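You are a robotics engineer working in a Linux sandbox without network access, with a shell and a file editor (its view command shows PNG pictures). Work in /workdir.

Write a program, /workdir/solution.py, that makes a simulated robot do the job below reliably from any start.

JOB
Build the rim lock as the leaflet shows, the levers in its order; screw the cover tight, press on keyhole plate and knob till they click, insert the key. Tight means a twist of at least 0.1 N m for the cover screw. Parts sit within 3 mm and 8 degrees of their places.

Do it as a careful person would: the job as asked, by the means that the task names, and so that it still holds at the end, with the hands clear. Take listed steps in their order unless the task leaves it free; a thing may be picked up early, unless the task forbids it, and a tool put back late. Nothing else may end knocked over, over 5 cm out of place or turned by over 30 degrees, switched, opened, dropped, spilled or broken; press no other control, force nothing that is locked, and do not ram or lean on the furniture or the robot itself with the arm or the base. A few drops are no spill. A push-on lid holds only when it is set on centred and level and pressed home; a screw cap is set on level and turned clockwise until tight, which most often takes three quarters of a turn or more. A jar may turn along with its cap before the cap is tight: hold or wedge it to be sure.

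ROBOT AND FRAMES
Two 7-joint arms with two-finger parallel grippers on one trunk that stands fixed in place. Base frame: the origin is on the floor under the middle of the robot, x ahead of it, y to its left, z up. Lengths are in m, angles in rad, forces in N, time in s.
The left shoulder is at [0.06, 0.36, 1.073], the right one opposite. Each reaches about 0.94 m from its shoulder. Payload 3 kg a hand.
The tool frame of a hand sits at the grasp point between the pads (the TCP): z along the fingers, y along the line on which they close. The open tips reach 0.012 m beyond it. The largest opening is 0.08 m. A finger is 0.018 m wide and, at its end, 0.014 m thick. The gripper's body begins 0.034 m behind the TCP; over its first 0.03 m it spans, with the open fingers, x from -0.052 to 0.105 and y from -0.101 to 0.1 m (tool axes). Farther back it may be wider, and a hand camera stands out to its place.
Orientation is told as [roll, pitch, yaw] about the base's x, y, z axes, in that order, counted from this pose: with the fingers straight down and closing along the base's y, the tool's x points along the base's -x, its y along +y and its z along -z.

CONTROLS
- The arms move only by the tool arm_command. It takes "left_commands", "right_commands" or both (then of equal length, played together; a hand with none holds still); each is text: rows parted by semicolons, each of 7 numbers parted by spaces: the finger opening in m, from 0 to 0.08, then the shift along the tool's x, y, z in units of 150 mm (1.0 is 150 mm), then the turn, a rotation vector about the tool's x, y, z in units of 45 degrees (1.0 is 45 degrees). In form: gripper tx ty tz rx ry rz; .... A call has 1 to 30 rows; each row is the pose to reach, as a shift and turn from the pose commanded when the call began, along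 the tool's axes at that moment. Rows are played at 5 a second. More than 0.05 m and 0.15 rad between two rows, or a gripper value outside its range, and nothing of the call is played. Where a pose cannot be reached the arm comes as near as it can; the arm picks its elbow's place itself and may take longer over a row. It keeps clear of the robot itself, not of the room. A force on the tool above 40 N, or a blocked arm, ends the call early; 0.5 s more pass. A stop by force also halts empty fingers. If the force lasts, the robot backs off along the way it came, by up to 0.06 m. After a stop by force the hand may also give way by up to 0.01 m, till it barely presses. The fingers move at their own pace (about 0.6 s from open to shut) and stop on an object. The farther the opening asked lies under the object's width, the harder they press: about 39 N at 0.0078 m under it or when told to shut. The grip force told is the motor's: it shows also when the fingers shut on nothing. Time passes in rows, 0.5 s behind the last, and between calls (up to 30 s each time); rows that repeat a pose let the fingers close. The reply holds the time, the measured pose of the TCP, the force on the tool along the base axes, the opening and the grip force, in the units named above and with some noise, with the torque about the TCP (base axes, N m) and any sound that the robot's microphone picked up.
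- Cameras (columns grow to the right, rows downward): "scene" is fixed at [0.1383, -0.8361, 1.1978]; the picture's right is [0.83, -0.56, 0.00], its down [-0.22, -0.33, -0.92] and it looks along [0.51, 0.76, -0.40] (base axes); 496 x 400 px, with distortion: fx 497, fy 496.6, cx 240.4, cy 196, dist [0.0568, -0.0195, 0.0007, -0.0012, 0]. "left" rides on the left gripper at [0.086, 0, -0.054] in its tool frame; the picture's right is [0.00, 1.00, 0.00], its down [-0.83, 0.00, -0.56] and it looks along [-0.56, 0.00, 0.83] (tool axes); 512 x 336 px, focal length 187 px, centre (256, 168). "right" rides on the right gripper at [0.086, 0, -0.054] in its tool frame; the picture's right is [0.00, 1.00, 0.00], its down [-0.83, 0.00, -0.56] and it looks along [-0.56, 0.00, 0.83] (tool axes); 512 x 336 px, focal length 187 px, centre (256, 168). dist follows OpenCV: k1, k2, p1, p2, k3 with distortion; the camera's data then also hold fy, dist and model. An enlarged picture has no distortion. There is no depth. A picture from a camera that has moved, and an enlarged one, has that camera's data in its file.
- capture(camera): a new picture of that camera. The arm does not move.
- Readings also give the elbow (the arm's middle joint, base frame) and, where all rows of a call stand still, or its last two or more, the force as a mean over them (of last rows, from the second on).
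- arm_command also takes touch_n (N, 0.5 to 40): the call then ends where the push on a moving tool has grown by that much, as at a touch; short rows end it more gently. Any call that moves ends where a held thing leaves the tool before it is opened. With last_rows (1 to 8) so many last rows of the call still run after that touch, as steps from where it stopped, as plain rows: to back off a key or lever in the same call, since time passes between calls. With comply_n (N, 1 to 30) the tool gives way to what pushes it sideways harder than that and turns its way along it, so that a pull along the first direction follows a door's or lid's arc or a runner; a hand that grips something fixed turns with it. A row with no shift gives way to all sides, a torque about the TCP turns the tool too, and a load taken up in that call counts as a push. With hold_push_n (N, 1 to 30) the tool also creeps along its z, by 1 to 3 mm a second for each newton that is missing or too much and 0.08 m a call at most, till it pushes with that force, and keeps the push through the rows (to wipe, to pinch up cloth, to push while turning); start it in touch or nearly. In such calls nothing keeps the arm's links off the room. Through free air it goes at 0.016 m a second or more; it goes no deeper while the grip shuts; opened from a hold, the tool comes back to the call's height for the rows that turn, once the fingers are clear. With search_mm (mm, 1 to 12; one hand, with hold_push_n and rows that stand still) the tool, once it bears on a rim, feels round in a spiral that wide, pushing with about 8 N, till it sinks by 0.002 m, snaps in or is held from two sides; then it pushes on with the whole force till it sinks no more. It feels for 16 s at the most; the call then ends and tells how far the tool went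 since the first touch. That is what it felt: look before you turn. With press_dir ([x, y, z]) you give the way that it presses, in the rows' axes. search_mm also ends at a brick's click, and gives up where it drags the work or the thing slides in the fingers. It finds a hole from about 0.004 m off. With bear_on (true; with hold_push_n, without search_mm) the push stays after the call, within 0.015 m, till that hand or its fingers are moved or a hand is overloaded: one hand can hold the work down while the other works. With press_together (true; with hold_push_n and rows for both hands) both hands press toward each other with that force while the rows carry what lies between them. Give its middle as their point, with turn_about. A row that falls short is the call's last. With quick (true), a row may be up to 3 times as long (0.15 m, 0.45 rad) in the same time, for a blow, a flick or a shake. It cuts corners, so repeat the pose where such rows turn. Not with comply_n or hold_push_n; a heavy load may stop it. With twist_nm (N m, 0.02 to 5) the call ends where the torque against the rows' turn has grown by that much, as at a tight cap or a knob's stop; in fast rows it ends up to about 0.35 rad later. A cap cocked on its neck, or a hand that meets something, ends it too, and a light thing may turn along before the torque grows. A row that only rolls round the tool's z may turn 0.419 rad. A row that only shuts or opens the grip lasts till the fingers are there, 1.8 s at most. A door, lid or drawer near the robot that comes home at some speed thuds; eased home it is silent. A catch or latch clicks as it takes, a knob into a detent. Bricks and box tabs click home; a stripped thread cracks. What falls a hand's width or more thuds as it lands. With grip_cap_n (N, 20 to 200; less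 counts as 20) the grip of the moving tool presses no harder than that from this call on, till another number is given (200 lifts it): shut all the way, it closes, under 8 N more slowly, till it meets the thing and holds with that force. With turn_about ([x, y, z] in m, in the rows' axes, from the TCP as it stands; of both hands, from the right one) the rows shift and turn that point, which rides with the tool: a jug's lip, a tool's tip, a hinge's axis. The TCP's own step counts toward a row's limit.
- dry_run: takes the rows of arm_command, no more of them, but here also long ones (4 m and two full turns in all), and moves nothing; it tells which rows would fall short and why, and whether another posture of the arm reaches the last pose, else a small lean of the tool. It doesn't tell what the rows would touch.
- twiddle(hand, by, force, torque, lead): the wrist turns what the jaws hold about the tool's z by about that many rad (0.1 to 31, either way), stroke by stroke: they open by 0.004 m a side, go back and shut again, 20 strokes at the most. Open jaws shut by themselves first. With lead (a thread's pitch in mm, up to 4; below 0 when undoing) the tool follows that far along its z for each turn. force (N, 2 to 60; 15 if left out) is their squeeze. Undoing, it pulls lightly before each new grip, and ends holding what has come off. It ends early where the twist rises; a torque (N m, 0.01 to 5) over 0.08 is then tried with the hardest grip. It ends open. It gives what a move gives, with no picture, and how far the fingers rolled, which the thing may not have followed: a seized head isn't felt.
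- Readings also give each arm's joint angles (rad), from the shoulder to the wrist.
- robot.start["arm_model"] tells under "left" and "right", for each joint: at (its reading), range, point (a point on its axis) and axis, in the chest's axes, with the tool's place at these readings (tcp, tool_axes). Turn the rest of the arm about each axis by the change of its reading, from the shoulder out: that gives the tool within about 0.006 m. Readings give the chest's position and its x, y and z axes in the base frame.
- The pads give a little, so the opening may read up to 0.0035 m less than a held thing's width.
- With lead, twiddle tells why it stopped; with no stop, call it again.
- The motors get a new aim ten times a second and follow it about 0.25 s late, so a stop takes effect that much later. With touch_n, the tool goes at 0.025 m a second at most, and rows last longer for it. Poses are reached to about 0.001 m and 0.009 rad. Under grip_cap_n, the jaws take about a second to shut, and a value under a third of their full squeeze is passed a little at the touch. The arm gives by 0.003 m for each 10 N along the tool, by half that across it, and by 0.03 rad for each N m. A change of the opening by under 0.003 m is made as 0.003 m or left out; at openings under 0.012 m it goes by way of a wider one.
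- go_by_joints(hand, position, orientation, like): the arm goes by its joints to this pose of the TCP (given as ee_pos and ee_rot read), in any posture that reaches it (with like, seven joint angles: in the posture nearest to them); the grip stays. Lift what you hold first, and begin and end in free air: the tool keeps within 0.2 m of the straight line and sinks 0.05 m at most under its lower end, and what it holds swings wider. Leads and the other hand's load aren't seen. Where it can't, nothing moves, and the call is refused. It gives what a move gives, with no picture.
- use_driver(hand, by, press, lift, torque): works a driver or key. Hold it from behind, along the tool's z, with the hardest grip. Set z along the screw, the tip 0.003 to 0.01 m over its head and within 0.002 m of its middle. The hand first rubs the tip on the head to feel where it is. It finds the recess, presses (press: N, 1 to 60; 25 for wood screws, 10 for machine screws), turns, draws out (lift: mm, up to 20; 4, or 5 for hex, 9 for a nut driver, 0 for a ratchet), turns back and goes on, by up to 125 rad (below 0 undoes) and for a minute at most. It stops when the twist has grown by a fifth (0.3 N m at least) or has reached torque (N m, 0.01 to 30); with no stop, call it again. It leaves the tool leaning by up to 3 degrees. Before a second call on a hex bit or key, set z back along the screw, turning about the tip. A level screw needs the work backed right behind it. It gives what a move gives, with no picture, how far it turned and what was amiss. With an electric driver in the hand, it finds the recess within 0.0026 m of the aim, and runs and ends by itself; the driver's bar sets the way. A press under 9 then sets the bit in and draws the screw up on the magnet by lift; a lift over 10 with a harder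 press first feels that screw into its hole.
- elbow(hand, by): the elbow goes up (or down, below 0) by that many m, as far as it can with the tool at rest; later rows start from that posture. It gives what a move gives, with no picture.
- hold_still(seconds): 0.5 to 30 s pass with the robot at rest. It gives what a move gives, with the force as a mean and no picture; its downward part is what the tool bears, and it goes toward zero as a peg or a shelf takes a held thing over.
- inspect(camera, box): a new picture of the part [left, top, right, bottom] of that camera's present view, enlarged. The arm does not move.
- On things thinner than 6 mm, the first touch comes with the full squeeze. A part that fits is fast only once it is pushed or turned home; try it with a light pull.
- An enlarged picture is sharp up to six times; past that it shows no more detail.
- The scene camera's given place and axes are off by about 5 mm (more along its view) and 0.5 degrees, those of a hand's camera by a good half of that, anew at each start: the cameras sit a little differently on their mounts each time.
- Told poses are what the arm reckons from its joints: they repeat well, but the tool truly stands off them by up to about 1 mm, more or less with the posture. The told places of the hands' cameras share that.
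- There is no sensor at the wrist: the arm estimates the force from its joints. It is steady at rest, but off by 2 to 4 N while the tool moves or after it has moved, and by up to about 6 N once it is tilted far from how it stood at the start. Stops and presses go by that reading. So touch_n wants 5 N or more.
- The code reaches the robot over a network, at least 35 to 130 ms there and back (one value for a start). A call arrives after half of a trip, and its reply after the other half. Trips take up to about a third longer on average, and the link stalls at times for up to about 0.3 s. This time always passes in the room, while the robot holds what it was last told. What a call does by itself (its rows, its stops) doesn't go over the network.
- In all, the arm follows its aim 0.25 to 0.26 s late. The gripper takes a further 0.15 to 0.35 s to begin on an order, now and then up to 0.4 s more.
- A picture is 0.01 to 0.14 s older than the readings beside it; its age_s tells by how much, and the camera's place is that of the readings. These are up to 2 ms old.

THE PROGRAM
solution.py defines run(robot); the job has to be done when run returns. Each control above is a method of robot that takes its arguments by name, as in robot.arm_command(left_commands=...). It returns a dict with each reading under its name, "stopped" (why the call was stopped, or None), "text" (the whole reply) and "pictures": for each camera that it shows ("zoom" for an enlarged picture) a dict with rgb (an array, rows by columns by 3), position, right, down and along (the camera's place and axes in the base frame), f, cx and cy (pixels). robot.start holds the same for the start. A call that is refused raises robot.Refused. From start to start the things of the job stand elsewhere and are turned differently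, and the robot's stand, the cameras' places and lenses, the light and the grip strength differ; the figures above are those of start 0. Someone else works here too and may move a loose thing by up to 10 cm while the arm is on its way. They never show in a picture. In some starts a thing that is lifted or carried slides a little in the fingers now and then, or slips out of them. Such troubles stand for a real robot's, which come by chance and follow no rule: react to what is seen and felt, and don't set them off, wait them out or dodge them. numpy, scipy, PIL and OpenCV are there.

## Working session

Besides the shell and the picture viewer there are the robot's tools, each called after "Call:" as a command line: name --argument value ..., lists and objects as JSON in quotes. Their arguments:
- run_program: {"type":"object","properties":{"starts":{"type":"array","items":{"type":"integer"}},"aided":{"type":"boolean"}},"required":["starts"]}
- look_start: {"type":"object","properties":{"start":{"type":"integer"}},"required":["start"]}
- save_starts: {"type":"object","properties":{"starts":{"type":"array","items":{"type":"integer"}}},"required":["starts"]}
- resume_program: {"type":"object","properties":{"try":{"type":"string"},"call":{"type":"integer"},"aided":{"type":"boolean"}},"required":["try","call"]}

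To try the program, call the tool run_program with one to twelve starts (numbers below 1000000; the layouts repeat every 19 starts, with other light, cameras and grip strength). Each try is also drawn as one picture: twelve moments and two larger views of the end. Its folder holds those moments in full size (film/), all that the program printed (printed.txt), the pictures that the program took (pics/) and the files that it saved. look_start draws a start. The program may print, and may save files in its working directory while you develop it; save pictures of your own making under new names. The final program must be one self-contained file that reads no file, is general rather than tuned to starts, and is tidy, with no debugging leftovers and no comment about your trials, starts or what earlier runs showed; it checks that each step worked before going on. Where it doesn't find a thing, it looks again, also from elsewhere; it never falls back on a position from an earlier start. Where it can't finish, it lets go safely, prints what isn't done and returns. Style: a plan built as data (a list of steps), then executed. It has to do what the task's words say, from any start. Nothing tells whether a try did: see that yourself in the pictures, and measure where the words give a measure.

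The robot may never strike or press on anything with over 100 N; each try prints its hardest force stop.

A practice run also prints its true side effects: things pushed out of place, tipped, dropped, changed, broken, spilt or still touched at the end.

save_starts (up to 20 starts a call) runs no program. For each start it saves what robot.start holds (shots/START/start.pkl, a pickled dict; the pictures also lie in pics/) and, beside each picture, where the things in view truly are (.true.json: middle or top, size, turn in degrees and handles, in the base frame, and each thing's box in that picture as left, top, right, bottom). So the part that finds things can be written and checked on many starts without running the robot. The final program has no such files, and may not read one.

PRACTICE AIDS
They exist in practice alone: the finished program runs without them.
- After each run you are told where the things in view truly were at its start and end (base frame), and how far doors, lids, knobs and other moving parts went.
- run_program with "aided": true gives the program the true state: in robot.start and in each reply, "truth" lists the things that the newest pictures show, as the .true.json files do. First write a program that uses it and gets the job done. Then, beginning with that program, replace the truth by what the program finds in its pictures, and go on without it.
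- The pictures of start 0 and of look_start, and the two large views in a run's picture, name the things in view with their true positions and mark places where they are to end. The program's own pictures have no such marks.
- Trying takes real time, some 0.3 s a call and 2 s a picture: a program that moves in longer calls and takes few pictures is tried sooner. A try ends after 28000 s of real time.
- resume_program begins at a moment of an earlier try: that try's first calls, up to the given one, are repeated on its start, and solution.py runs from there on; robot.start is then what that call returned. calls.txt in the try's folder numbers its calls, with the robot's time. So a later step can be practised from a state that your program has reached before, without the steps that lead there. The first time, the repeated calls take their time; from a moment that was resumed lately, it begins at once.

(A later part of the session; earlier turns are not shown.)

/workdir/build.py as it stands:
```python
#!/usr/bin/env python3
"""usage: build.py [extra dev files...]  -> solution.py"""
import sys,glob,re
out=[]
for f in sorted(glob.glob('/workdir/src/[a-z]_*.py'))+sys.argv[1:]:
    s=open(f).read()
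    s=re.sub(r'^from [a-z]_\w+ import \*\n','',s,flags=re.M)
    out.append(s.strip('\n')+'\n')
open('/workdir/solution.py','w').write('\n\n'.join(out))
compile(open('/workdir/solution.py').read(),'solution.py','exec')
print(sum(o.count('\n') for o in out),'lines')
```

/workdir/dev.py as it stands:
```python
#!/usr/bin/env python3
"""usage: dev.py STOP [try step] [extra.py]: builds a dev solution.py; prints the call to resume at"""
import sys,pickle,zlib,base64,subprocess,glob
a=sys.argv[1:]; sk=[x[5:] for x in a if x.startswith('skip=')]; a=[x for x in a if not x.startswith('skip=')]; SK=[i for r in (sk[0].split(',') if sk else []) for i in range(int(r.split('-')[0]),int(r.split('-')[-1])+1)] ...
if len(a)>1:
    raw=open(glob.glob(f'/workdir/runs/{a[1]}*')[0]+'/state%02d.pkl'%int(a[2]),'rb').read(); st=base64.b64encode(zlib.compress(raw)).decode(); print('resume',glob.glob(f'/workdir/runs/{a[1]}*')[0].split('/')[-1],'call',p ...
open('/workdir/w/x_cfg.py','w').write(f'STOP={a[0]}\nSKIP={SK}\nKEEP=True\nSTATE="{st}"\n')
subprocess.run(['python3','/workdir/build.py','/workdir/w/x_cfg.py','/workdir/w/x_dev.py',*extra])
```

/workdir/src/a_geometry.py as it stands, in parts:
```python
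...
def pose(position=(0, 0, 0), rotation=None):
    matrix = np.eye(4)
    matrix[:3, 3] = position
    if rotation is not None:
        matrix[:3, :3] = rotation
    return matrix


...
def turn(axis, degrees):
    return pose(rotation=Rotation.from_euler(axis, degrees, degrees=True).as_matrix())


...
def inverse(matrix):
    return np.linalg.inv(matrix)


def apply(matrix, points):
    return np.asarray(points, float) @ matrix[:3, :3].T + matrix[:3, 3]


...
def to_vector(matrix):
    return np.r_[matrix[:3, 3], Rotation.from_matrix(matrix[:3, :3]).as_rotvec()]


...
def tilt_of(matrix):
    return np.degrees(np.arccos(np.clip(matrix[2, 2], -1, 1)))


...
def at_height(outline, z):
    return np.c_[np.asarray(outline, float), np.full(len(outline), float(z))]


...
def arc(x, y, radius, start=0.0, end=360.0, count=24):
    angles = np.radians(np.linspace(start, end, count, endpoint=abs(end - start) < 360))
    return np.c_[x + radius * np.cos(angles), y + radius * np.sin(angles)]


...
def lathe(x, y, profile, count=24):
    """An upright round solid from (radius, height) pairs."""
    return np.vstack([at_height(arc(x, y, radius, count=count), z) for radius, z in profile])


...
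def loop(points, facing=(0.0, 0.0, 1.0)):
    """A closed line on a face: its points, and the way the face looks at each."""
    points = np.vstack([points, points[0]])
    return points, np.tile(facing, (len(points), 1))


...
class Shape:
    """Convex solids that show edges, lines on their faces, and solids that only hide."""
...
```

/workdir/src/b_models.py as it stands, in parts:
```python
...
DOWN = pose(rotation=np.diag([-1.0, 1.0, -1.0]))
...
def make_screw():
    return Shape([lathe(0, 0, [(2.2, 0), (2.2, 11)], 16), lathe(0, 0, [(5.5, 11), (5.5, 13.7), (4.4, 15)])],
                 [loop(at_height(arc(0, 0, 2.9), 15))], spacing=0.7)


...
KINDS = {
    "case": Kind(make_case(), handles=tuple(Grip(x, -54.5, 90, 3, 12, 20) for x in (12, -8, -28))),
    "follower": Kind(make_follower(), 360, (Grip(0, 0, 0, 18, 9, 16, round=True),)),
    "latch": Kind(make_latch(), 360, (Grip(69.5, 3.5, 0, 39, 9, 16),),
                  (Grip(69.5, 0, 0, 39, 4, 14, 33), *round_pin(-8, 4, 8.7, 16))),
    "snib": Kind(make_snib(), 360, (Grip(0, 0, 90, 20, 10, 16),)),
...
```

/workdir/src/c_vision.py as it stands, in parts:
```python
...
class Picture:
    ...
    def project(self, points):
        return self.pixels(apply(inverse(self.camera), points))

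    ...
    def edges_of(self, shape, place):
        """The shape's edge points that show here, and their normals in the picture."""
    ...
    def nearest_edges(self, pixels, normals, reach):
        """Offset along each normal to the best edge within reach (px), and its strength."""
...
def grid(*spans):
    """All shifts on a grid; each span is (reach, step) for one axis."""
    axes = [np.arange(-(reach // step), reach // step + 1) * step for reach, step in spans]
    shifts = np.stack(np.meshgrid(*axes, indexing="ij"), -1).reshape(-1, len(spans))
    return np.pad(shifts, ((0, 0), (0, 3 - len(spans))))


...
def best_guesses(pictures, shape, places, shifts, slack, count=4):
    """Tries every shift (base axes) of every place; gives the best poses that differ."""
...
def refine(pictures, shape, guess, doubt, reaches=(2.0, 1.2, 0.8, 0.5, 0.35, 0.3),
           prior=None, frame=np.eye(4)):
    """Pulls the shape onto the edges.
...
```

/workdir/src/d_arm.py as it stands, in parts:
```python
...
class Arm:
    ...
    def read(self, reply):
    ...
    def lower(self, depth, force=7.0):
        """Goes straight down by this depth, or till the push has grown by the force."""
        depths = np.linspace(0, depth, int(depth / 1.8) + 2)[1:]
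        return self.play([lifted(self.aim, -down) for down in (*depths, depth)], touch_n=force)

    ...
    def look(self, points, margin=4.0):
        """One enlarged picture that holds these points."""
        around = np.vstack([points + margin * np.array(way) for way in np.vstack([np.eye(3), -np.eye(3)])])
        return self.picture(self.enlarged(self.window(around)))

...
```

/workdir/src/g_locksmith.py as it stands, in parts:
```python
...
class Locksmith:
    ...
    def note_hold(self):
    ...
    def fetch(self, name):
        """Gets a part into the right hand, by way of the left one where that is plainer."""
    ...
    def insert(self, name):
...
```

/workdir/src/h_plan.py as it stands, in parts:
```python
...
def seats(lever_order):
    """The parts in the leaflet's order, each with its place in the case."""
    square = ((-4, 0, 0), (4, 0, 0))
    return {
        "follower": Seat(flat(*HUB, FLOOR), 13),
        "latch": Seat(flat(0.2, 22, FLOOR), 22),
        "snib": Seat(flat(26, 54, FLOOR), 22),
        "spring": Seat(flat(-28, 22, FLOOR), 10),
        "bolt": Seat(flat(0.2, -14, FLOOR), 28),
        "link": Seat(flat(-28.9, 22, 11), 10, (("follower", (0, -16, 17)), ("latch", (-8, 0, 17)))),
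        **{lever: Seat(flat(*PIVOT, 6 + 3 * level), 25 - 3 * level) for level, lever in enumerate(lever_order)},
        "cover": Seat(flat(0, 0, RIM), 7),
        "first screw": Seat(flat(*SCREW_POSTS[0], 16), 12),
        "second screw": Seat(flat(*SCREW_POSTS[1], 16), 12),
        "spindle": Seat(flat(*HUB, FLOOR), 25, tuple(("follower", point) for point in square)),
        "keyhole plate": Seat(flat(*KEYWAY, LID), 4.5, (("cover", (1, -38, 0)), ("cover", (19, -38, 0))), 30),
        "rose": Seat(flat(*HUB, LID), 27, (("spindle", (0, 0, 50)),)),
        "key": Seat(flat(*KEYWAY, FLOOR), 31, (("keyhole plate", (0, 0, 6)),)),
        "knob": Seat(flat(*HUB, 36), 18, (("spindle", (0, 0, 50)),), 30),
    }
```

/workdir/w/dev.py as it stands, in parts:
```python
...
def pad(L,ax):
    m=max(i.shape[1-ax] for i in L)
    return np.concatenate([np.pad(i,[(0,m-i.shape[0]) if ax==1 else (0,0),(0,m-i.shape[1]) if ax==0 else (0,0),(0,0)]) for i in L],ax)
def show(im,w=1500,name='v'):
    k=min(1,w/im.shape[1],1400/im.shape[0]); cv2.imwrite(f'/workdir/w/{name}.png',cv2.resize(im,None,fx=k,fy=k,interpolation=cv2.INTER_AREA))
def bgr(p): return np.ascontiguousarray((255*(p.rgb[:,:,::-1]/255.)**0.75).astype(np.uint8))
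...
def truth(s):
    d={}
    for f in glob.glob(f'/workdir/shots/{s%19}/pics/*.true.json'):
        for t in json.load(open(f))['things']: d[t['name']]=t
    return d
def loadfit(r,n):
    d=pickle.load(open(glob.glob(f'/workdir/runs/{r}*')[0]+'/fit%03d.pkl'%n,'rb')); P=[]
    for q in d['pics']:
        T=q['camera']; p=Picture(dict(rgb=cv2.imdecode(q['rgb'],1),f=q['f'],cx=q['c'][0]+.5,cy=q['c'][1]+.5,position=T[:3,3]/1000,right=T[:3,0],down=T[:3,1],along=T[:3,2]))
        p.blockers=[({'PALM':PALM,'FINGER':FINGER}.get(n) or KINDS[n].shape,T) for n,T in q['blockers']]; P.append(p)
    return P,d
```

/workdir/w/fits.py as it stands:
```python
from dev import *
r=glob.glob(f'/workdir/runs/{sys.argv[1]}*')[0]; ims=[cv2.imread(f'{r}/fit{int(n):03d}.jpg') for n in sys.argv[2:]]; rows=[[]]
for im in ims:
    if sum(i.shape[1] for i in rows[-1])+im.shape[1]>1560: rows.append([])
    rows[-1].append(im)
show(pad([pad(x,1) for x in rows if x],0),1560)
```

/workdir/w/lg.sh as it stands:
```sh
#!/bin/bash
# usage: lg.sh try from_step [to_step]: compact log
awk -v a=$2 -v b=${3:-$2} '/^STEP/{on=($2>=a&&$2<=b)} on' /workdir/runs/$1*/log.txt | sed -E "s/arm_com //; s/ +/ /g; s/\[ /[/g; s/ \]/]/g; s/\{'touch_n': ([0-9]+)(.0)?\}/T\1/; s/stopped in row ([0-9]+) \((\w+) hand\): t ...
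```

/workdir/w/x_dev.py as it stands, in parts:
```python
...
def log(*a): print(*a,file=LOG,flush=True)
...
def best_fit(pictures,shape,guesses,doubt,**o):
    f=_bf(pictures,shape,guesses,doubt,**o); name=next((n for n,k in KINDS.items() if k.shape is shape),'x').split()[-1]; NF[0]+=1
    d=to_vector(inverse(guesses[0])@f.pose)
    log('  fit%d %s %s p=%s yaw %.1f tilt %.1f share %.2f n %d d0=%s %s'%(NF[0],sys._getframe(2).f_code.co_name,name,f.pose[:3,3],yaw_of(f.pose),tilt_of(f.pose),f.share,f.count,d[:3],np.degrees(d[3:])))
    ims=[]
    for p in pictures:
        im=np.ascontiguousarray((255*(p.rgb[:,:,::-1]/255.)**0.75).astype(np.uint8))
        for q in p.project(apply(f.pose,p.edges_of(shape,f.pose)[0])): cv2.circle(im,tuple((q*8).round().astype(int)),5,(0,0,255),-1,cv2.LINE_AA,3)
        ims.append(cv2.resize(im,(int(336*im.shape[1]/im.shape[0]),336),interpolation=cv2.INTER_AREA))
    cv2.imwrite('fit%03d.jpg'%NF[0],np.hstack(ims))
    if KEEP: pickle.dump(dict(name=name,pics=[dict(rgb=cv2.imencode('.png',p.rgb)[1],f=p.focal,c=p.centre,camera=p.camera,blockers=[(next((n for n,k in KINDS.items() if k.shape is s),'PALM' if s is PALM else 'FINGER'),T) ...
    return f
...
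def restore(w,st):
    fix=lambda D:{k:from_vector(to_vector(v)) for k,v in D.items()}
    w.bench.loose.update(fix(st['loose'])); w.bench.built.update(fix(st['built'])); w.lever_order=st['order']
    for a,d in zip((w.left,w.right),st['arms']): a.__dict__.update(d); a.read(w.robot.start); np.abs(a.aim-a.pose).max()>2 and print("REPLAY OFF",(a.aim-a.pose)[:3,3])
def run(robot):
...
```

```bash
cd /workdir && w/lg.sh 021 15; cd w; python3 fits.py 021 1 2 3 4 5 6; python3 -c "
from dev import *
T=truth(0)
for n,t in T.items(): print(n,{k:v for k,v in t.items() if k not in('name','box')})" | grep -iE "screw|knob|key|plate|spindle|rose|cover"
```

```text
STEP 15 ('fit', 'cover')
 #118 l r17 p=[620.7 330.9 929.8] w=80.1 F=[0.3 -0.9 -0.5] 
 #119 r r17 p=[701.2 -453.9 785.6] w=19.2 F=[-0.8 0.5 0.2] 
 #120 r r1 p=[701.2 -454.1 785.8] w=30.4 F=[-0.7 0.4 0.7] 
 fit1 check cover p=[699.22 -453.27 739.81] yaw -82.5 tilt 0.1 share 0.84 n 328 d0=[-0.24 0.02 -0.13] [0.03 0.07 0.04]
 #122 r r3 p=[701.7 -453.7 769.6] w=25.5 F=[1.2 -0.1 -0.6] 
 #123 r r9 T7 p=[702.1 -453.5 755.2] w=25.5 F=[0.4 -0.2 1.8] 
 #124 r r1 p=[702. -453.5 755.1] w=13.6 F=[0.5 0.1 1.1] 
 #125 r r18 p=[745.5 -88.2 794.3] w=13.6 F=[0.7 0.2 -2.2] 
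 #126 l r18 p=[589.8 96.3 850.1] w=80.1 F=[-1.8 -1.4 2.1] 
 fit2 view_lock case p=[743.14 -87.75 743.48] yaw -69.2 tilt 0.1 share 0.82 n 97 d0=[-0.14 0.13 0.06] [0. 0.04 0.05]
 fit3 view_lock case p=[743.31 -89.42 742.73] yaw -69.3 tilt 0.1 share 0.74 n 478 d0=[2.06 0.73 -0.74] [-0.02 -0.11 -0.06]
 fit4 line_up cover p=[742.02 -88.66 778.64] yaw -69.1 tilt 0.1 share 0.47 n 323 d0=[-0.15 0.06 0.33] [-0.19 0.04 0.04]
 #131 r r3 p=[745.5 -87.4 790.4] w=13.6 F=[0.6 1.3 -3.] 
 #132 r r3 p=[746.5 -87.4 791.5] w=13.6 F=[0.4 0.7 -1.6] 
 #133 r r6 T7 p=[746.2 -87.7 783.4] w=13.6 F=[-1.3 1.2 -1.8] 
 #134 r r1 p=[746.7 -87.5 782.9] w=15.7 F=[0.1 -0.6 0.8] 
 #135 r r5 p=[745.9 -87.3 813.1] w=15.7 F=[1.1 1.2 -0.5] 
 fit5 view_lock cover p=[744.09 -88.16 766.51] yaw -69.2 tilt 0.2 share 0.80 n 584 d0=[-0.34 -0.21 -0.96] [0.16 0. 0.02]
 fit6 in_lock cover p=[744.04 -88.18 766.53] yaw -69.2 tilt 0.3 share 0.81 n 277 d0=[0.01 -0.06 0.02] [0.12 0.01 -0.]
 #138 hold_st r r1 {'seconds': 0.5} p=[745.9 -87.2 813.] w=15.7 F=[1.1 1.2 -0.5] 
black lock cover {'centre': [0.698, -0.454, 0.746], 'size': [0.156, 0.112, 0.013], 'yaw': -82.0, 'tilt': 0, 'foot_top_z': [0.74, 0.753]}
square spindle {'centre': [0.664, -0.242, 0.773], 'size': [0.008, 0.008, 0.05], 'yaw': -92.0, 'tilt': 0, 'foot_top_z': [0.748, 0.798]}
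brass rose {'centre': [0.646, 0.261, 0.752], 'size': [0.034, 0.032, 0.009], 'yaw': -101.0, 'tilt': 0, 'foot_top_z': [0.748, 0.757]}
long door key {'centre': [0.664, -0.315, 0.786], 'size': [0.006, 0.026, 0.076], 'yaw': -92.0, 'tilt': 3, 'foot_top_z': [0.747, 0.825]}
```

View /workdir/w/v.png

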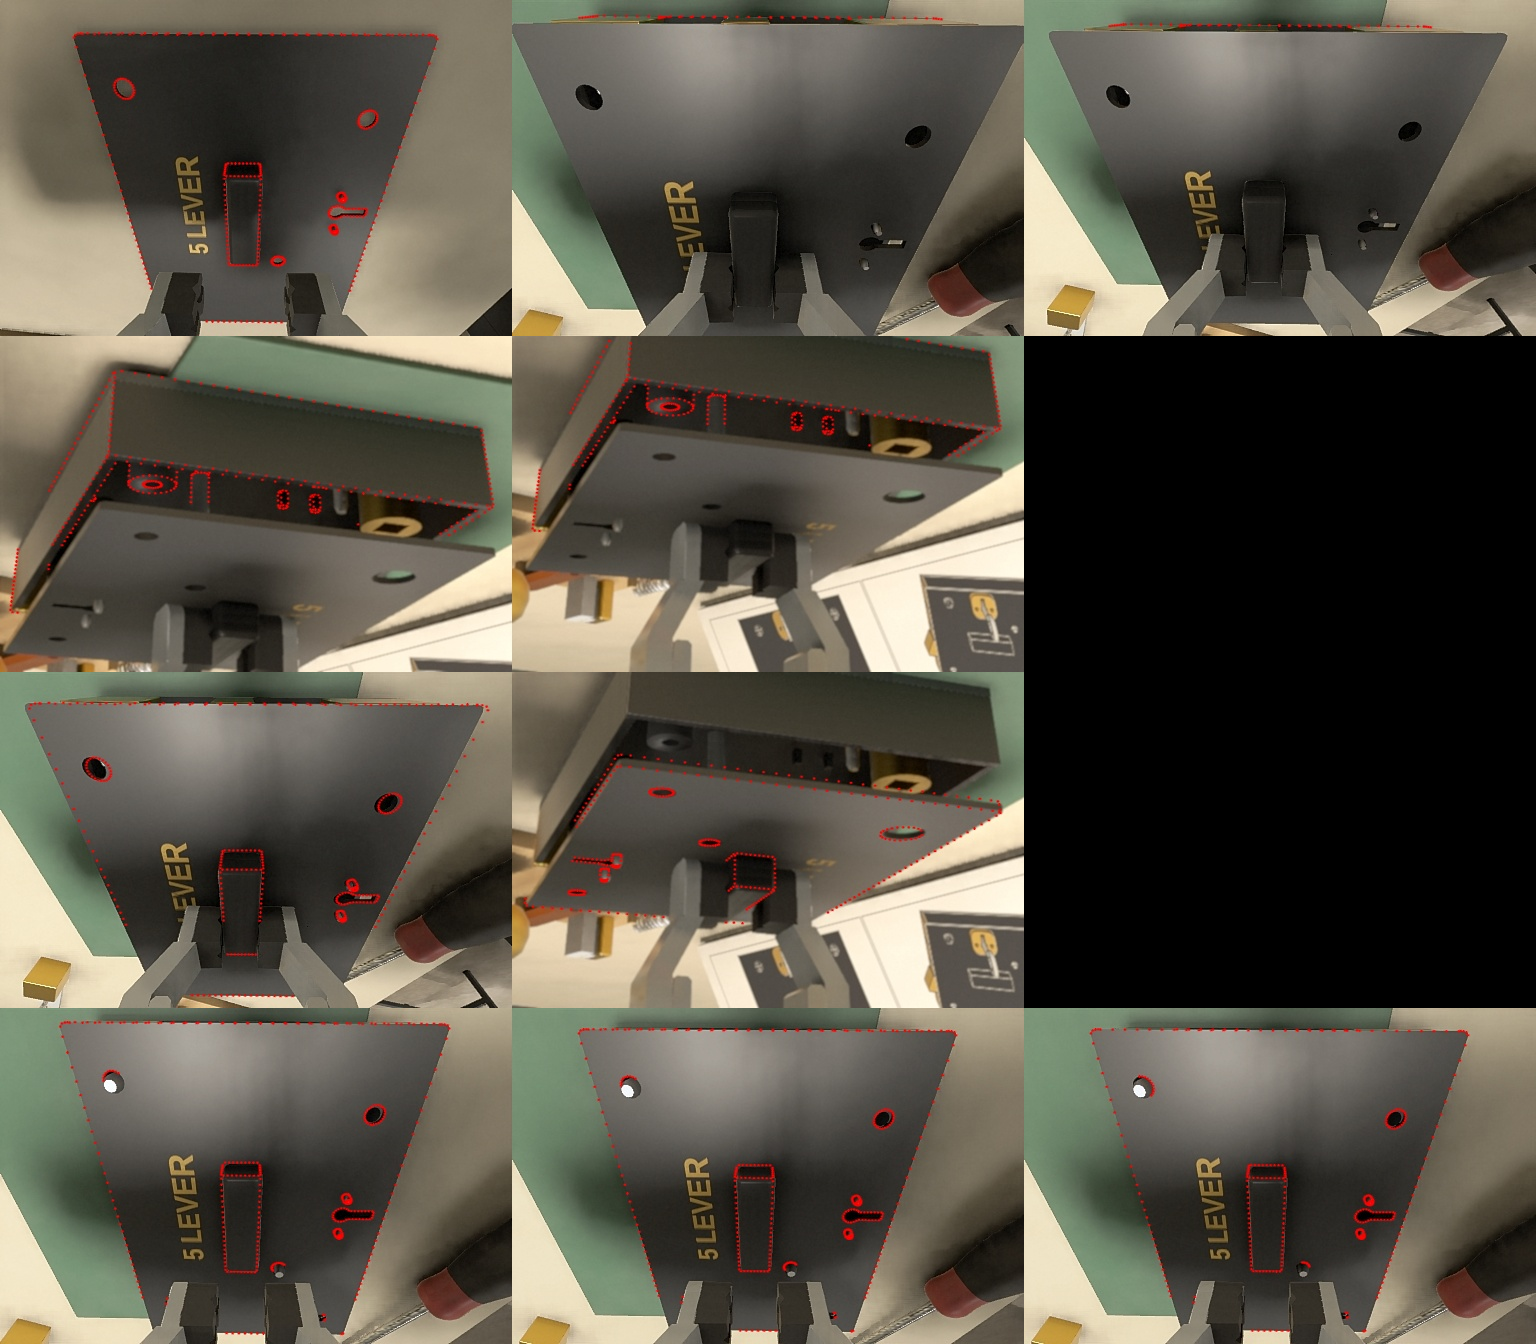

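```bash
cd /workdir && cat > w/x_screw.py <<'E'
def after(w):
    a=w.right
    name='first screw'; log('STEP',16)
    w.fetch(name)
    try: w.insert(name)
    except Setback as e: print(e)
    a.lower(20,7)
    w.note_hold(); print('in case',(inverse(w.bench.pose('case'))@w.bench.pose(name))[:3,3],'lean',tilt_of(a.pose@DOWN))
    def see(tag):
        p=w.left.look(apply(w.bench.pose('case'),np.array([[52,-41,27.],[52,-41,45]])),14); cv2.imwrite(tag+'.jpg',p.rgb[:,:,::-1])
    see('s0')
    for k,(by,lead) in enumerate(((6.3,0.7),(6.3,0.7),(12,0.7))):
        o=w.robot.twiddle(hand='right',by=by,force=15,torque=0.15,lead=lead); a.read(o); a.aim=a.pose
        print([l for l in o['text'].split('\n') if not l.startswith(('left','chest','right_j','right_el'))])
        see('s%d'%(k+1))
E
sed -i 's/"first screw": Seat(flat(\*SCREW_POSTS\[0\], 16), 12)/"first screw": Seat(flat(*SCREW_POSTS[0], 24), 4)/; s/"second screw": Seat(flat(\*SCREW_POSTS\[1\], 16), 12)/"second screw": Seat(flat(*SCREW_POSTS[1], 24), 4)/' src/h_plan.py; python3 dev.py 16 021 16 w/x_screw.py
```

```text
1631 lines
resume 021_start0 call 138
```

Call:
resume_program --try "021_start0" --call 138

```text
start 0: the program crashed; ended at 177 s after 0 calls; force stops 0; side effects: none; picture: runs/022_start0/film.png
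truly, at the start (base frame, m): rim lock case middle [0.783, -0.074, 0.758], turned -69.0 degrees; dead bolt middle [0.858, 0.135, 0.75], turned -96.0 degrees; red lever middle [0.678, 0.149, 0.757], turned -101.0 degrees; yellow lever middle [0.755, 0.239, 0.757], turned -101.0 degrees; green lever middle [0.621, 0.16, 0.757], turned -101.0 degrees; blue lever middle [0.698, 0.251, 0.757], turned -101.0 degrees; white lever middle [0.735, 0.137, 0.757], turned -101.0 degrees; bevelled latch middle [0.845, 0.304, 0.749], turned -95.0 degrees; brass follower middle [0.657, 0.389, 0.75], turned -71.0 degrees; latch spring middle [0.83, -0.258, 0.759], turned -92.0 degrees; copper link middle [0.785, -0.282, 0.758], turned -92.0 degrees; snib slide middle [0.828, -0.314, 0.758], turned -92.0 degrees; black lock cover middle [0.698, -0.454, 0.746], turned -82.0 degrees; square spindle middle [0.664, -0.242, 0.773], turned -92.0 degrees; brass rose middle [0.646, 0.261, 0.752], turned -101.0 degrees; long door key middle [0.664, -0.315, 0.786], turned -92.0 degrees
truly, at the end (base frame, m): rim lock case middle [0.743, -0.089, 0.758], turned -69.0 degrees; dead bolt middle [0.858, 0.135, 0.75], turned -96.0 degrees; red lever middle [0.678, 0.149, 0.757], turned -101.0 degrees; yellow lever middle [0.755, 0.239, 0.757], turned -101.0 degrees; green lever middle [0.621, 0.16, 0.757], turned -101.0 degrees; blue lever middle [0.698, 0.251, 0.757], turned -101.0 degrees; white lever middle [0.735, 0.137, 0.757], turned -101.0 degrees; bevelled latch middle [0.845, 0.304, 0.749], turned -95.0 degrees; brass follower middle [0.756, -0.031, 0.756], turned -69.0 degrees; latch spring middle [0.83, -0.258, 0.759], turned -92.0 degrees; copper link middle [0.785, -0.282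, 0.758], turned -92.0 degrees; snib slide middle [0.828, -0.314, 0.758], turned -92.0 degrees; black lock cover middle [0.744, -0.089, 0.773], turned -69.0 degrees; square spindle middle [0.664, -0.242, 0.773], turned -92.0 degrees; brass rose middle [0.646, 0.261, 0.752], turned -101.0 degrees; long door key middle [0.664, -0.315, 0.786], turned -92.0 degrees
REPLAY OFF [ 0.37 -0.04 -4.9 ]
Traceback (most recent call last):
  File "solution.py", line 1633, in run
    if 'after' in globals(): after(w)
                             ~~~~~^^^
  File "solution.py", line 1640, in after
    w.fetch(name)
    ~~~~~~~^^^^^^
  File "solution.py", line 1461, in fetch
    plainest = next(Planner(self.bench, name).grasps(self.right, None, target()), None)
                                                                       ~~~~~~^^
  File "solution.py", line 1453, in target
    return self.target_of(name)
           ~~~~~~~~~~~~~~^^^^^^
  File "solution.py", line 1478, in target_of
    seat, change = self.seats[name], np.eye(4)
                   ~~~~~~~~~~^^^^^^
KeyError: 'first screw'
```

```bash
cd /workdir && python3 - <<'E'
p='w/x_dev.py'; s=open(p).read()
s=s.replace("""np.abs(a.aim-a.pose).max()>2 and print("REPLAY OFF",(a.aim-a.pose)[:3,3])""","""np.abs(a.aim-a.pose).max()>2 and (print("REPLAY OFF",(a.aim-a.pose)[:3,3]),setattr(a,'aim',a.pose))
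    w.seats=seats(w.lever_order) if w.lever_order else {}""")
open(p,'w').write(s)
E
python3 dev.py 16 021 16 w/x_screw.py
```

```text
1632 lines
resume 021_start0 call 138
```

Call:
resume_program --try "021_start0" --call 138

```text
start 0: the program ran to its end; ended at 305 s after 27 calls; force stops 0; side effects: none; picture: runs/023_start0/film.png
truly, at the start (base frame, m): rim lock case middle [0.783, -0.074, 0.758], turned -69.0 degrees; dead bolt middle [0.858, 0.135, 0.75], turned -96.0 degrees; red lever middle [0.678, 0.149, 0.757], turned -101.0 degrees; yellow lever middle [0.755, 0.239, 0.757], turned -101.0 degrees; green lever middle [0.621, 0.16, 0.757], turned -101.0 degrees; blue lever middle [0.698, 0.251, 0.757], turned -101.0 degrees; white lever middle [0.735, 0.137, 0.757], turned -101.0 degrees; bevelled latch middle [0.845, 0.304, 0.749], turned -95.0 degrees; brass follower middle [0.657, 0.389, 0.75], turned -71.0 degrees; latch spring middle [0.83, -0.258, 0.759], turned -92.0 degrees; copper link middle [0.785, -0.282, 0.758], turned -92.0 degrees; snib slide middle [0.828, -0.314, 0.758], turned -92.0 degrees; black lock cover middle [0.698, -0.454, 0.746], turned -82.0 degrees; square spindle middle [0.664, -0.242, 0.773], turned -92.0 degrees; brass rose middle [0.646, 0.261, 0.752], turned -101.0 degrees; long door key middle [0.664, -0.315, 0.786], turned -92.0 degrees
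truly, at the end (base frame, m): rim lock case middle [0.742, -0.089, 0.758], turned -70.0 degrees; dead bolt middle [0.858, 0.135, 0.75], turned -96.0 degrees; red lever middle [0.678, 0.149, 0.757], turned -101.0 degrees; yellow lever middle [0.755, 0.239, 0.757], turned -101.0 degrees; green lever middle [0.621, 0.16, 0.757], turned -101.0 degrees; blue lever middle [0.698, 0.251, 0.757], turned -101.0 degrees; white lever middle [0.735, 0.137, 0.757], turned -101.0 degrees; bevelled latch middle [0.845, 0.304, 0.749], turned -95.0 degrees; latch spring middle [0.83, -0.258, 0.759], turned -92.0 degrees; copper link middle [0.785, -0.282, 0.758], turned -92.0 degrees; snib slide middle [0.828, -0.314, 0.758], turned -92.0 degrees; black lock cover middle [0.743, -0.089, 0.773], turned -70.0 degrees; square spindle middle [0.664, -0.242, 0.773], turned -92.0 degrees; long door key middle [0.664, -0.315, 0.786], turned -92.0 degrees; cover screw middle [0.604, -0.241, 0.756], turned -92.0 degrees; cover screw middle [0.721, -0.152, 0.768], turned -35.0 degrees
REPLAY OFF [ 0.37 -0.04 -4.9 ]
in case [ 52.71 -41.91  22.53] lean 0.30854703810454553
['t: 236.5', 'right_ee_pos: [0.7222, -0.1516, 0.7876]', 'right_ee_rot: [0.007, -0.003, 0.855]', 'right_wrist_force: [0.4, -0.8, -0.8]', 'right_mean force: [0.38, -0.61, -0.81]', 'right_moment: [-0.04, 0.19, 0.2]', 'right_gripper_width: 0.0171', 'right_grasp_force: 0.0', 'fingers rolled: 6.301', 'strokes: 4']
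['t: 264.6', 'right_ee_pos: [0.7221, -0.1512, 0.7871]', 'right_ee_rot: [0.004, -0.007, 0.833]', 'right_wrist_force: [-0.6, -0.5, 1.3]', 'right_mean force: [-0.61, -0.5, 1.39]', 'right_moment: [-0.19, -0.25, -0.08]', 'right_gripper_width: 0.0161', 'right_grasp_force: 0.0', 'fingers rolled: 6.301', 'strokes: 4']
['t: 304.9', 'right_ee_pos: [0.7215, -0.1511, 0.7856]', 'right_ee_rot: [0.003, 0.005, -1.763]', 'right_wrist_force: [0.5, 0.0, 0.9]', 'right_mean force: [0.43, -0.01, 0.85]', 'right_moment: [-0.11, 0.0, 0.1]', 'right_gripper_width: 0.0161', 'right_grasp_force: 0.0', 'fingers rolled: 12.008', 'strokes: 5']
stopped before 16 368 s
```

```bash
cd /workdir && w/lg.sh 023 16; cd w; python3 -c "
from dev import *
r='/workdir/runs/023_start0/'
show(pad([pad([cv2.imread(r+f's{k}.jpg') for k in (0,1)],1),pad([cv2.imread(r+f's{k}.jpg') for k in (2,3)],1),cv2.imread(r+'fit004.jpg')],0))"
```

```text
STEP 16
 #139 l r18 p=[620.6 330.9 929.9] w=80.1 F=[1.2 -0.5 -0.6] 
 #140 r r17 p=[601.6 -312.8 802.8] w=15.4 F=[-0.6 -1. 0.7] 
 #141 r r1 p=[601.6 -312.8 802.7] w=29.4 F=[-0.7 -1. 0.7] 
 fit1 check screw p=[602.71 -312.18 749.05] yaw -91.8 tilt 0.0 share 0.85 n 83 d0=[-0.24 0.26 -0.09] [-0.02 -0.01 -0.02]
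 #143 r r3 p=[602.6 -313.1 787.7] w=22.4 F=[-0.4 0.3 0.6] 
 #144 r r9 T7 p=[602.2 -312.6 772.7] w=22.4 F=[-0.7 -0.6 0.9] 
 #145 r r1 p=[602.2 -312.6 772.9] w=9.1 F=[-0.6 -0.6 1.3] 
 #146 r r12 p=[723.3 -151.7 798.] w=9.1 F=[-0.6 0.5 0.1] 
 #147 l r18 p=[570.3 33.5 850.5] w=80.1 F=[-0.8 0. 0.9] 
 fit2 view_lock cover p=[744.33 -88.42 766.48] yaw -69.4 tilt 0.1 share 0.80 n 279 d0=[0.32 0.18 -0.05] [-0.15 -0.05 -0.16]
 fit3 view_lock cover p=[742.44 -87.52 766.31] yaw -69.2 tilt 0.2 share 0.57 n 434 d0=[-0.26 0.09 -0.17] [-0.12 0.14 0.23]
 fit4 line_up screw p=[723.7 -152.61 774.69] yaw -39.1 tilt 0.5 share 0.76 n 96 d0=[0.74 -0.79 0.26] [-0.42 -0.24 0.15]
 #152 r r3 p=[722.9 -151.1 795.3] w=9.1 F=[0.5 1. -0.3] 
 #153 r r3 p=[724.1 -150.6 794.7] w=9.1 F=[0.8 -0.4 0.1] 
 #154 r r3 p=[724.1 -151. 794.7] w=9.1 F=[-1.4 1.1 -0.2] 
 #155 r r3 p=[724. -150.5 794.8] w=9.1 F=[0.7 0.8 0.7] 
 #156 r r3 p=[723.9 -151. 794.7] w=9.1 F=[-0.6 -0.2 -0.4] 
 #157 r r5 T7 p=[723.4 -151.2 789.2] w=9.1 F=[0. 0. 0.5] 
 #158 r r13 T7 p=[723.3 -151.7 788.3] w=8.8 F=[0. 0.4 0.6] TOUCH@3
 #160 twiddle r r1 {'hand': 'right', 'by': 6.3, 'force': 15, 'torque': 0.15, 'lead': 0.7} p=[722.2 -151.6 787.6] w=17.1 F=[0.4 -0.8 -0.8] fingers rolled: 6.301 | strokes:
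 #162 twiddle r r1 {'hand': 'right', 'by': 6.3, 'force': 15, 'torque': 0.15, 'lead': 0.7} p=[722.1 -151.2 787.1] w=16.1 F=[-0.6 -0.5 1.3] fingers rolled: 6.301 | strokes:
 #164 twiddle r r1 {'hand': 'right', 'by': 12, 'force': 15, 'torque': 0.15, 'lead': 0.7} p=[721.5 -151.1 785.6] w=16.1 F=[0.5 0. 0.9] fingers rolled: 12.008 | strokes: 5
```

View /workdir/w/v.png

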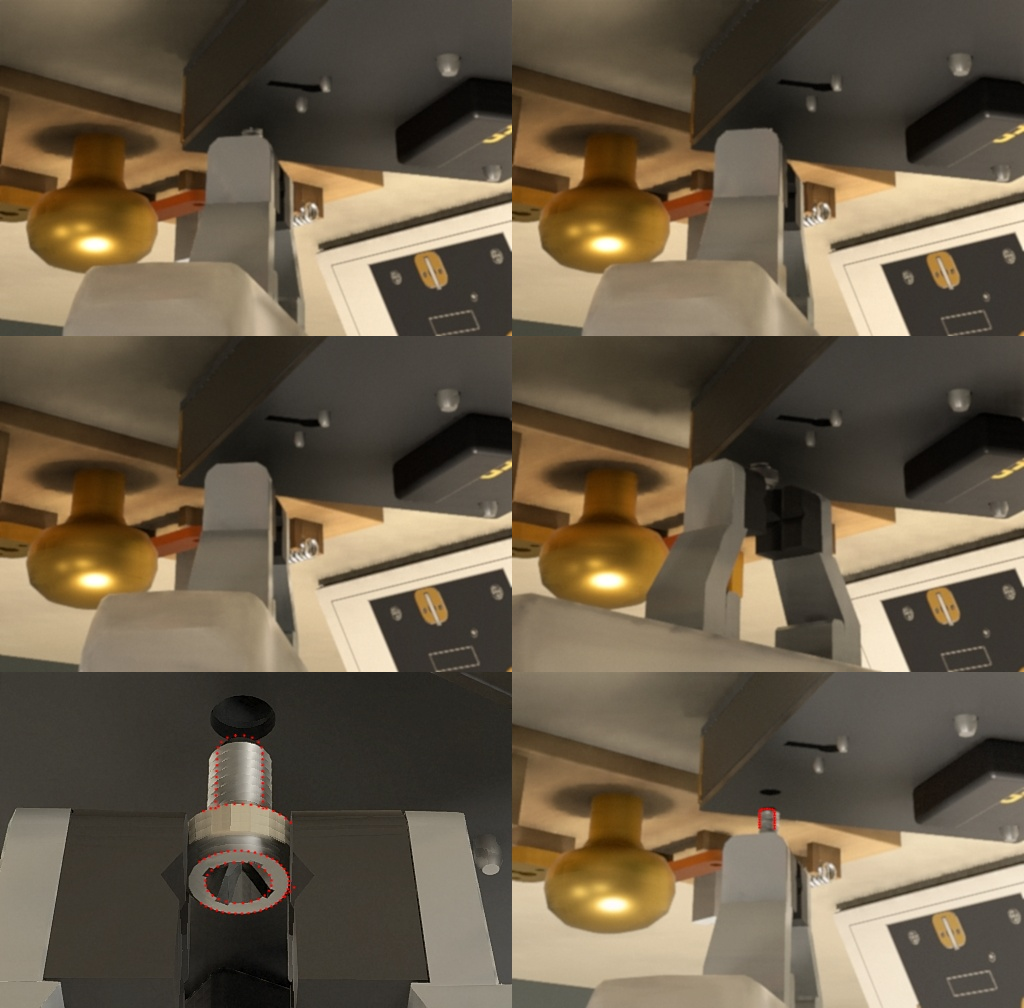

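```bash
cd /workdir
python3 - <<'E'
p='src/b_models.py'; s=open(p).read()
s=s.replace("""    return Shape([lathe(0, 0, [(2.2, 0), (2.2, 11)], 16), lathe(0, 0, [(5.5, 11), (5.5, 13.7), (4.4, 15)])],
                 [loop(at_height(arc(0, 0, 2.9), 15))], spacing=0.7)""","""    return Shape([lathe(0, 0, [(2.3, 0), (2.95, 0.7), (2.95, 11)]), lathe(0, 0, [(5.5, 11), (5.5, 13.7), (4.5, 15)])],
                 [loop(at_height(arc(0, 0, 3.1), 15))], spacing=0.7)""")
open(p,'w').write(s)
E
cd w; cat > refit.py <<'E'
from dev import *
# refit.py run n[,n..] [zoom]: refit with present models and draw
ims=[]
for a in sys.argv[1:]:
    r,n=a.split(':'); P,d=loadfit(r,int(n)); sh=next(k.shape for m,k in KINDS.items() if m.endswith(d['name']))
    f=best_fit(P,sh,[d['pose']],d['doubt'],**d['o']); print(a,d['name'],'share %.2f n %d'%(f.share,f.count),to_vector(inverse(d['pose'])@f.pose)[:3])
    for p in P:
        q=p.project(apply(f.pose,sh.corners)); lo=np.clip(q.min(0)-12,0,None).astype(int); hi=np.minimum(q.max(0)+12,p.rgb.shape[1::-1]).astype(int); k=min(480/(hi-lo)); k=min(k,6)
        im=cv2.resize(bgr(p)[lo[1]:hi[1],lo[0]:hi[0]],None,fx=k,fy=k,interpolation=cv2.INTER_CUBIC)
        for u in (p.project(apply(f.pose,p.edges_of(sh,f.pose)[0]))-lo+.5)*k-.5: cv2.circle(im,tuple((u*8).round().astype(int)),9,(0,0,255),-1,cv2.LINE_AA,3)
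        ims.append(im)
rows=[[]]
for im in ims:
    if sum(i.shape[1] for i in rows[-1])+im.shape[1]>1500: rows.append([])
    rows[-1].append(im)
show(pad([pad(x,1) for x in rows if x],0))
E
python3 refit.py 023:1 023:4 019:1 019:4 019:6
```

```text
023:1 screw share 0.87 n 82 [-0.05  0.15 -0.26]
023:4 screw share 0.79 n 110 [ 0.04  0.65 -0.55]
019:1 spring share 0.70 n 131 [-0.05  0.02 -0.1 ]
019:4 spring share 0.55 n 137 [0.05 0.05 0.01]
019:6 spring share 0.72 n 122 [ 0.   -0.   -0.01]
```

View /workdir/w/v.png

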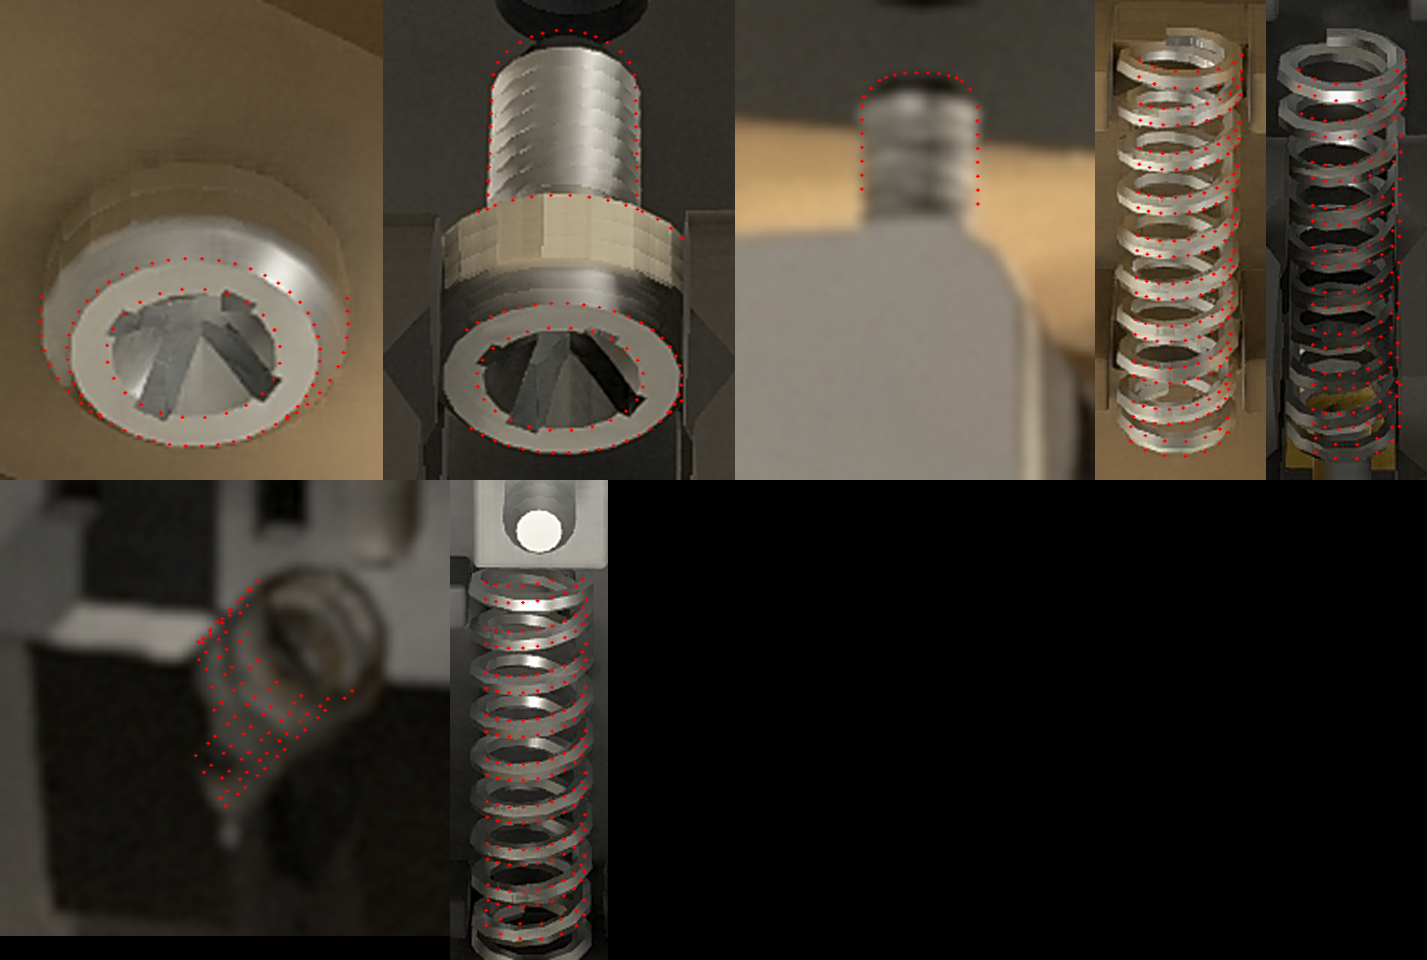

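```bash
cd /workdir/w && cat > t_helix.py <<'E'
from dev import *
def helix(turns=9,pitch=3.0,R=3.5,w=0.5,n=12,close=0.0,ph=0.0):
    t=np.arange(int(round(turns*n))+1)/n; x=np.interp(t,[0,close,turns-close,turns],[0,close*2*w,close*2*w+(turns-2*close)*pitch,2*close*2*w+(turns-2*close)*pitch]) if close else t*pitch
    x-=x[-1]/2; a=2*np.pi*(t+ph)-np.pi/2
    rings=[np.array([(xx+dx,(R+dr)*np.cos(aa),4+(R+dr)*np.sin(aa)) for dx,dr in((-w,-w),(w,-w),(w,w),(-w,w))]) for xx,aa in zip(x,a)]
    return Shape([np.vstack(p) for p in zip(rings,rings[1:])],spacing=2)
if __name__=='__main__':
    ims=[]
    for r,n in(('019',1),('019',4),('019',6)):
        P,d=loadfit(r,n); p=P[0]; q=p.project(apply(d['pose'],KINDS['spring'].shape.corners)); lo=np.clip(q.min(0)-25,0,None).astype(int); hi=np.minimum(q.max(0)+25,p.rgb.shape[1::-1]).astype(int); k=1100/(hi-lo)[1]
        ims.append(cv2.resize(bgr(p)[lo[1]:hi[1],lo[0]:hi[0]],None,fx=k,fy=k,interpolation=cv2.INTER_CUBIC))
    show(pad(ims,1))
E
python3 t_helix.py
```

```text
(no output)
```

View /workdir/w/v.png

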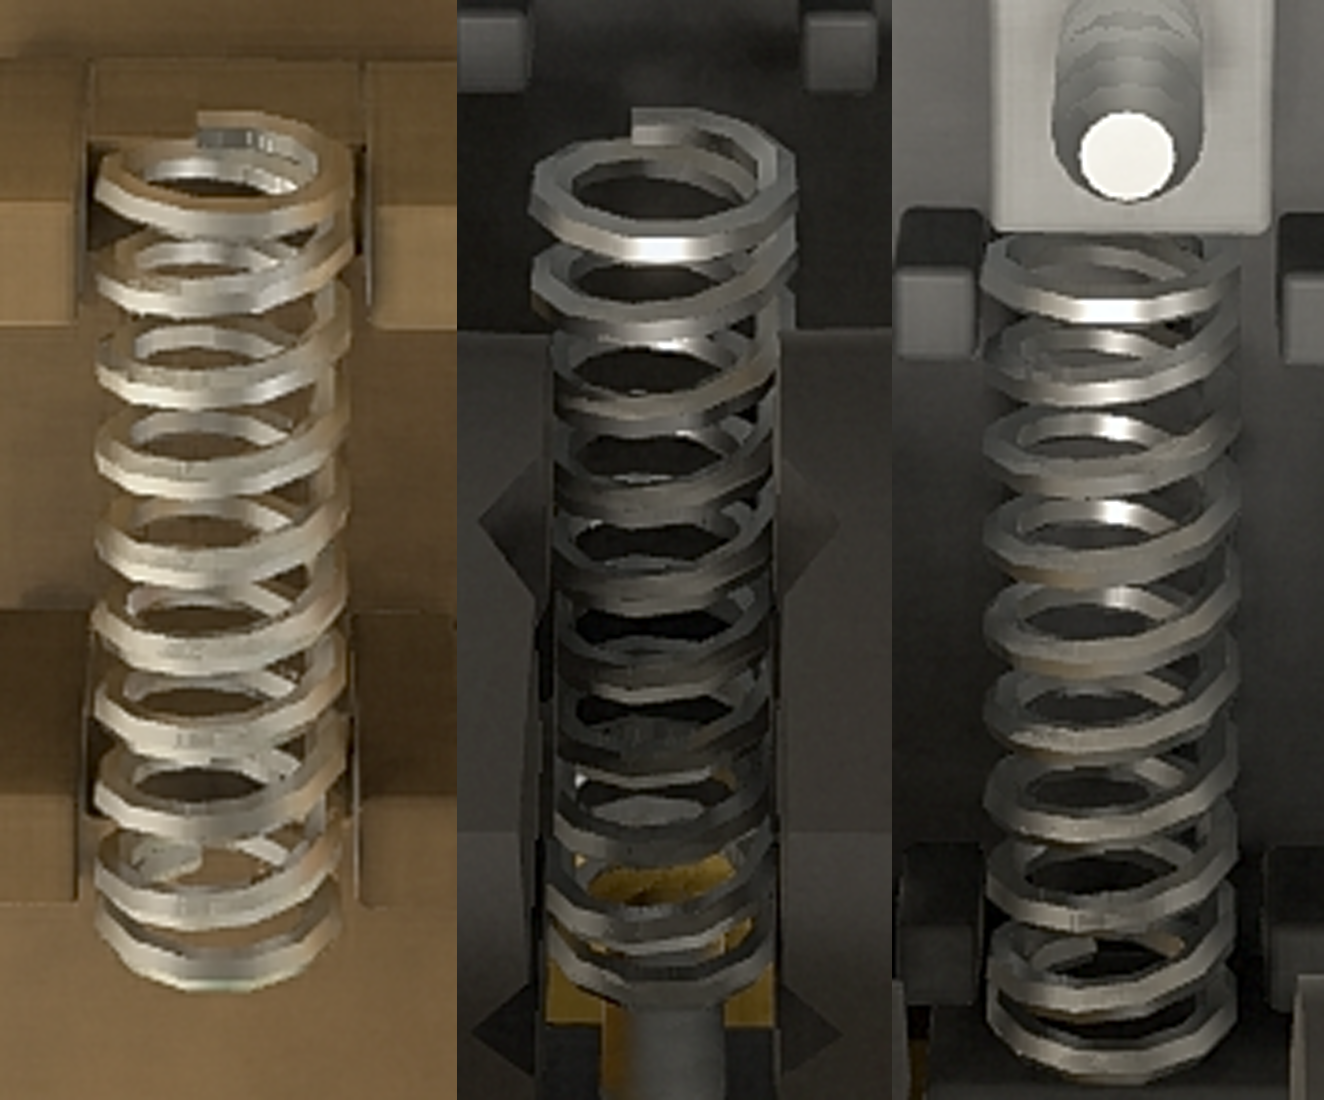

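```bash
cd /workdir/w && cat > t_helix.py <<'E'
from dev import *
from scipy.optimize import minimize
def helix(L,e,c,R,w,v,hand=1,n=12,turns=10):
    t=np.arange(turns*n+1)/n; x=np.interp(t,[0,c,turns-c,turns],[-L,-L+e*c,L-e*c,L]); a=hand*2*np.pi*t-np.pi/2
    rings=[np.array([(xx+dx,(R+dr)*np.cos(aa),4+(R+dr)*np.sin(aa)) for dx,dr in((-w,-v),(w,-v),(w,v),(-w,v))]) for xx,aa in zip(x,a)]
    return Shape([np.vstack(p) for p in zip(rings,rings[1:])],spacing=2)
D=[loadfit('019',n) for n in(1,6)]+[loadfit('018',17)]
def ev(sh,poses):
    out=[];sc=0
    for (P,d),T in zip(D,poses):
        f=refine(P[:1],sh,T,[2,2,.6,3,.5,2],reaches=(.6,.4,.3,.25)); out.append(f.pose)
        pts,nr=P[0].edges_of(sh,f.pose); o,s=P[0].nearest_edges(P[0].project(apply(f.pose,pts)),nr,3); sc+=(s*np.exp(-o**2/2)).mean()/3
    return sc,out
for hand in(1,-1):
    sh=helix(13,1.5,1,3.5,.45,.45,hand); G=[]
    for P,d in D:
        g=best_guesses(P[:1],sh,[d['pose']],grid((5,.25),(1.5,.25))@d['pose'][:3,:3].T,0.3,3); f=best_fit(P[:1],sh,g,[2,2,.6,3,.5,2],reaches=(.6,.4,.3,.25)); G.append(f.pose); print(hand,f.share,f.count,to_vector(inverse(d['pose'])@f.pose))
    if hand==1: G1=G; s1=ev(sh,G)[0]
    elif ev(sh,G)[0]>s1: H,G1=-1,G
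    else: H=1
x=np.array([13,1.5,1,3.5,.45,.45]); st=np.array([.2,.3,.2,.1,.05,.05]); best,G=ev(helix(*x,H),G1)
for it in range(3):
    for i in range(6):
        for sg in(1,-1):
            while True:
                y=x.copy(); y[i]+=sg*st[i]; s,g=ev(helix(*y,H),G)
                if s>best: best,G,x=s,g,y
                else: break
    st/=2; print(H,x,best,flush=True)
sh=helix(*x,H); ims=[]
for (P,d),T in zip(D,G):
    p=P[0]; print(to_vector(inverse(d['pose'])@T)); q=p.project(apply(T,sh.corners)); lo=np.clip(q.min(0)-15,0,None).astype(int); hi=np.minimum(q.max(0)+15,p.rgb.shape[1::-1]).astype(int); k=800/(hi-lo)[1]
    im=cv2.resize(bgr(p)[lo[1]:hi[1],lo[0]:hi[0]],None,fx=k,fy=k,interpolation=cv2.INTER_CUBIC)
    for u in (p.project(apply(T,p.edges_of(sh,T)[0]))-lo+.5)*k-.5: cv2.circle(im,tuple((u*8).round().astype(int)),12,(0,0,255),-1,cv2.LINE_AA,3)
    ims.append(im)
show(pad(ims,1))
E
time python3 t_helix.py
```

```text
1 0.4027237354085603 207 [2.98 0.29 0.02 0.01 0.   0.01]
1 0.4490861618798956 172 [ 2.87  0.06 -0.02  0.01 -0.   -0.  ]
1 0.4116541353383459 219 [ 2.96  0.26  0.04 -0.    0.    0.01]
-1 0.32023575638506874 163 [-3.08  0.77  0.02  0.    0.    0.01]
-1 0.3767441860465116 162 [-0.09  0.33 -0.01  0.    0.    0.  ]
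-1 0.373046875 191 [-0.27  0.76 -0.03  0.   -0.   -0.  ]
1 [13.2   1.5   1.    3.5   0.4   0.45] 0.31713359227173377
1 [13.2   1.5   1.    3.5   0.4   0.45] 0.32019297174854716
1 [13.2   1.5   1.    3.5   0.4   0.45] 0.32019297174854716
[ 2.98  0.37  0.04  0.03 -0.    0.01]
[ 2.83  0.11 -0.09  0.02 -0.    0.  ]
[ 2.91  0.28 -0.05  0.01  0.    0.02]
real	0m17.523s
user	0m17.045s
sys	0m0.162s
```

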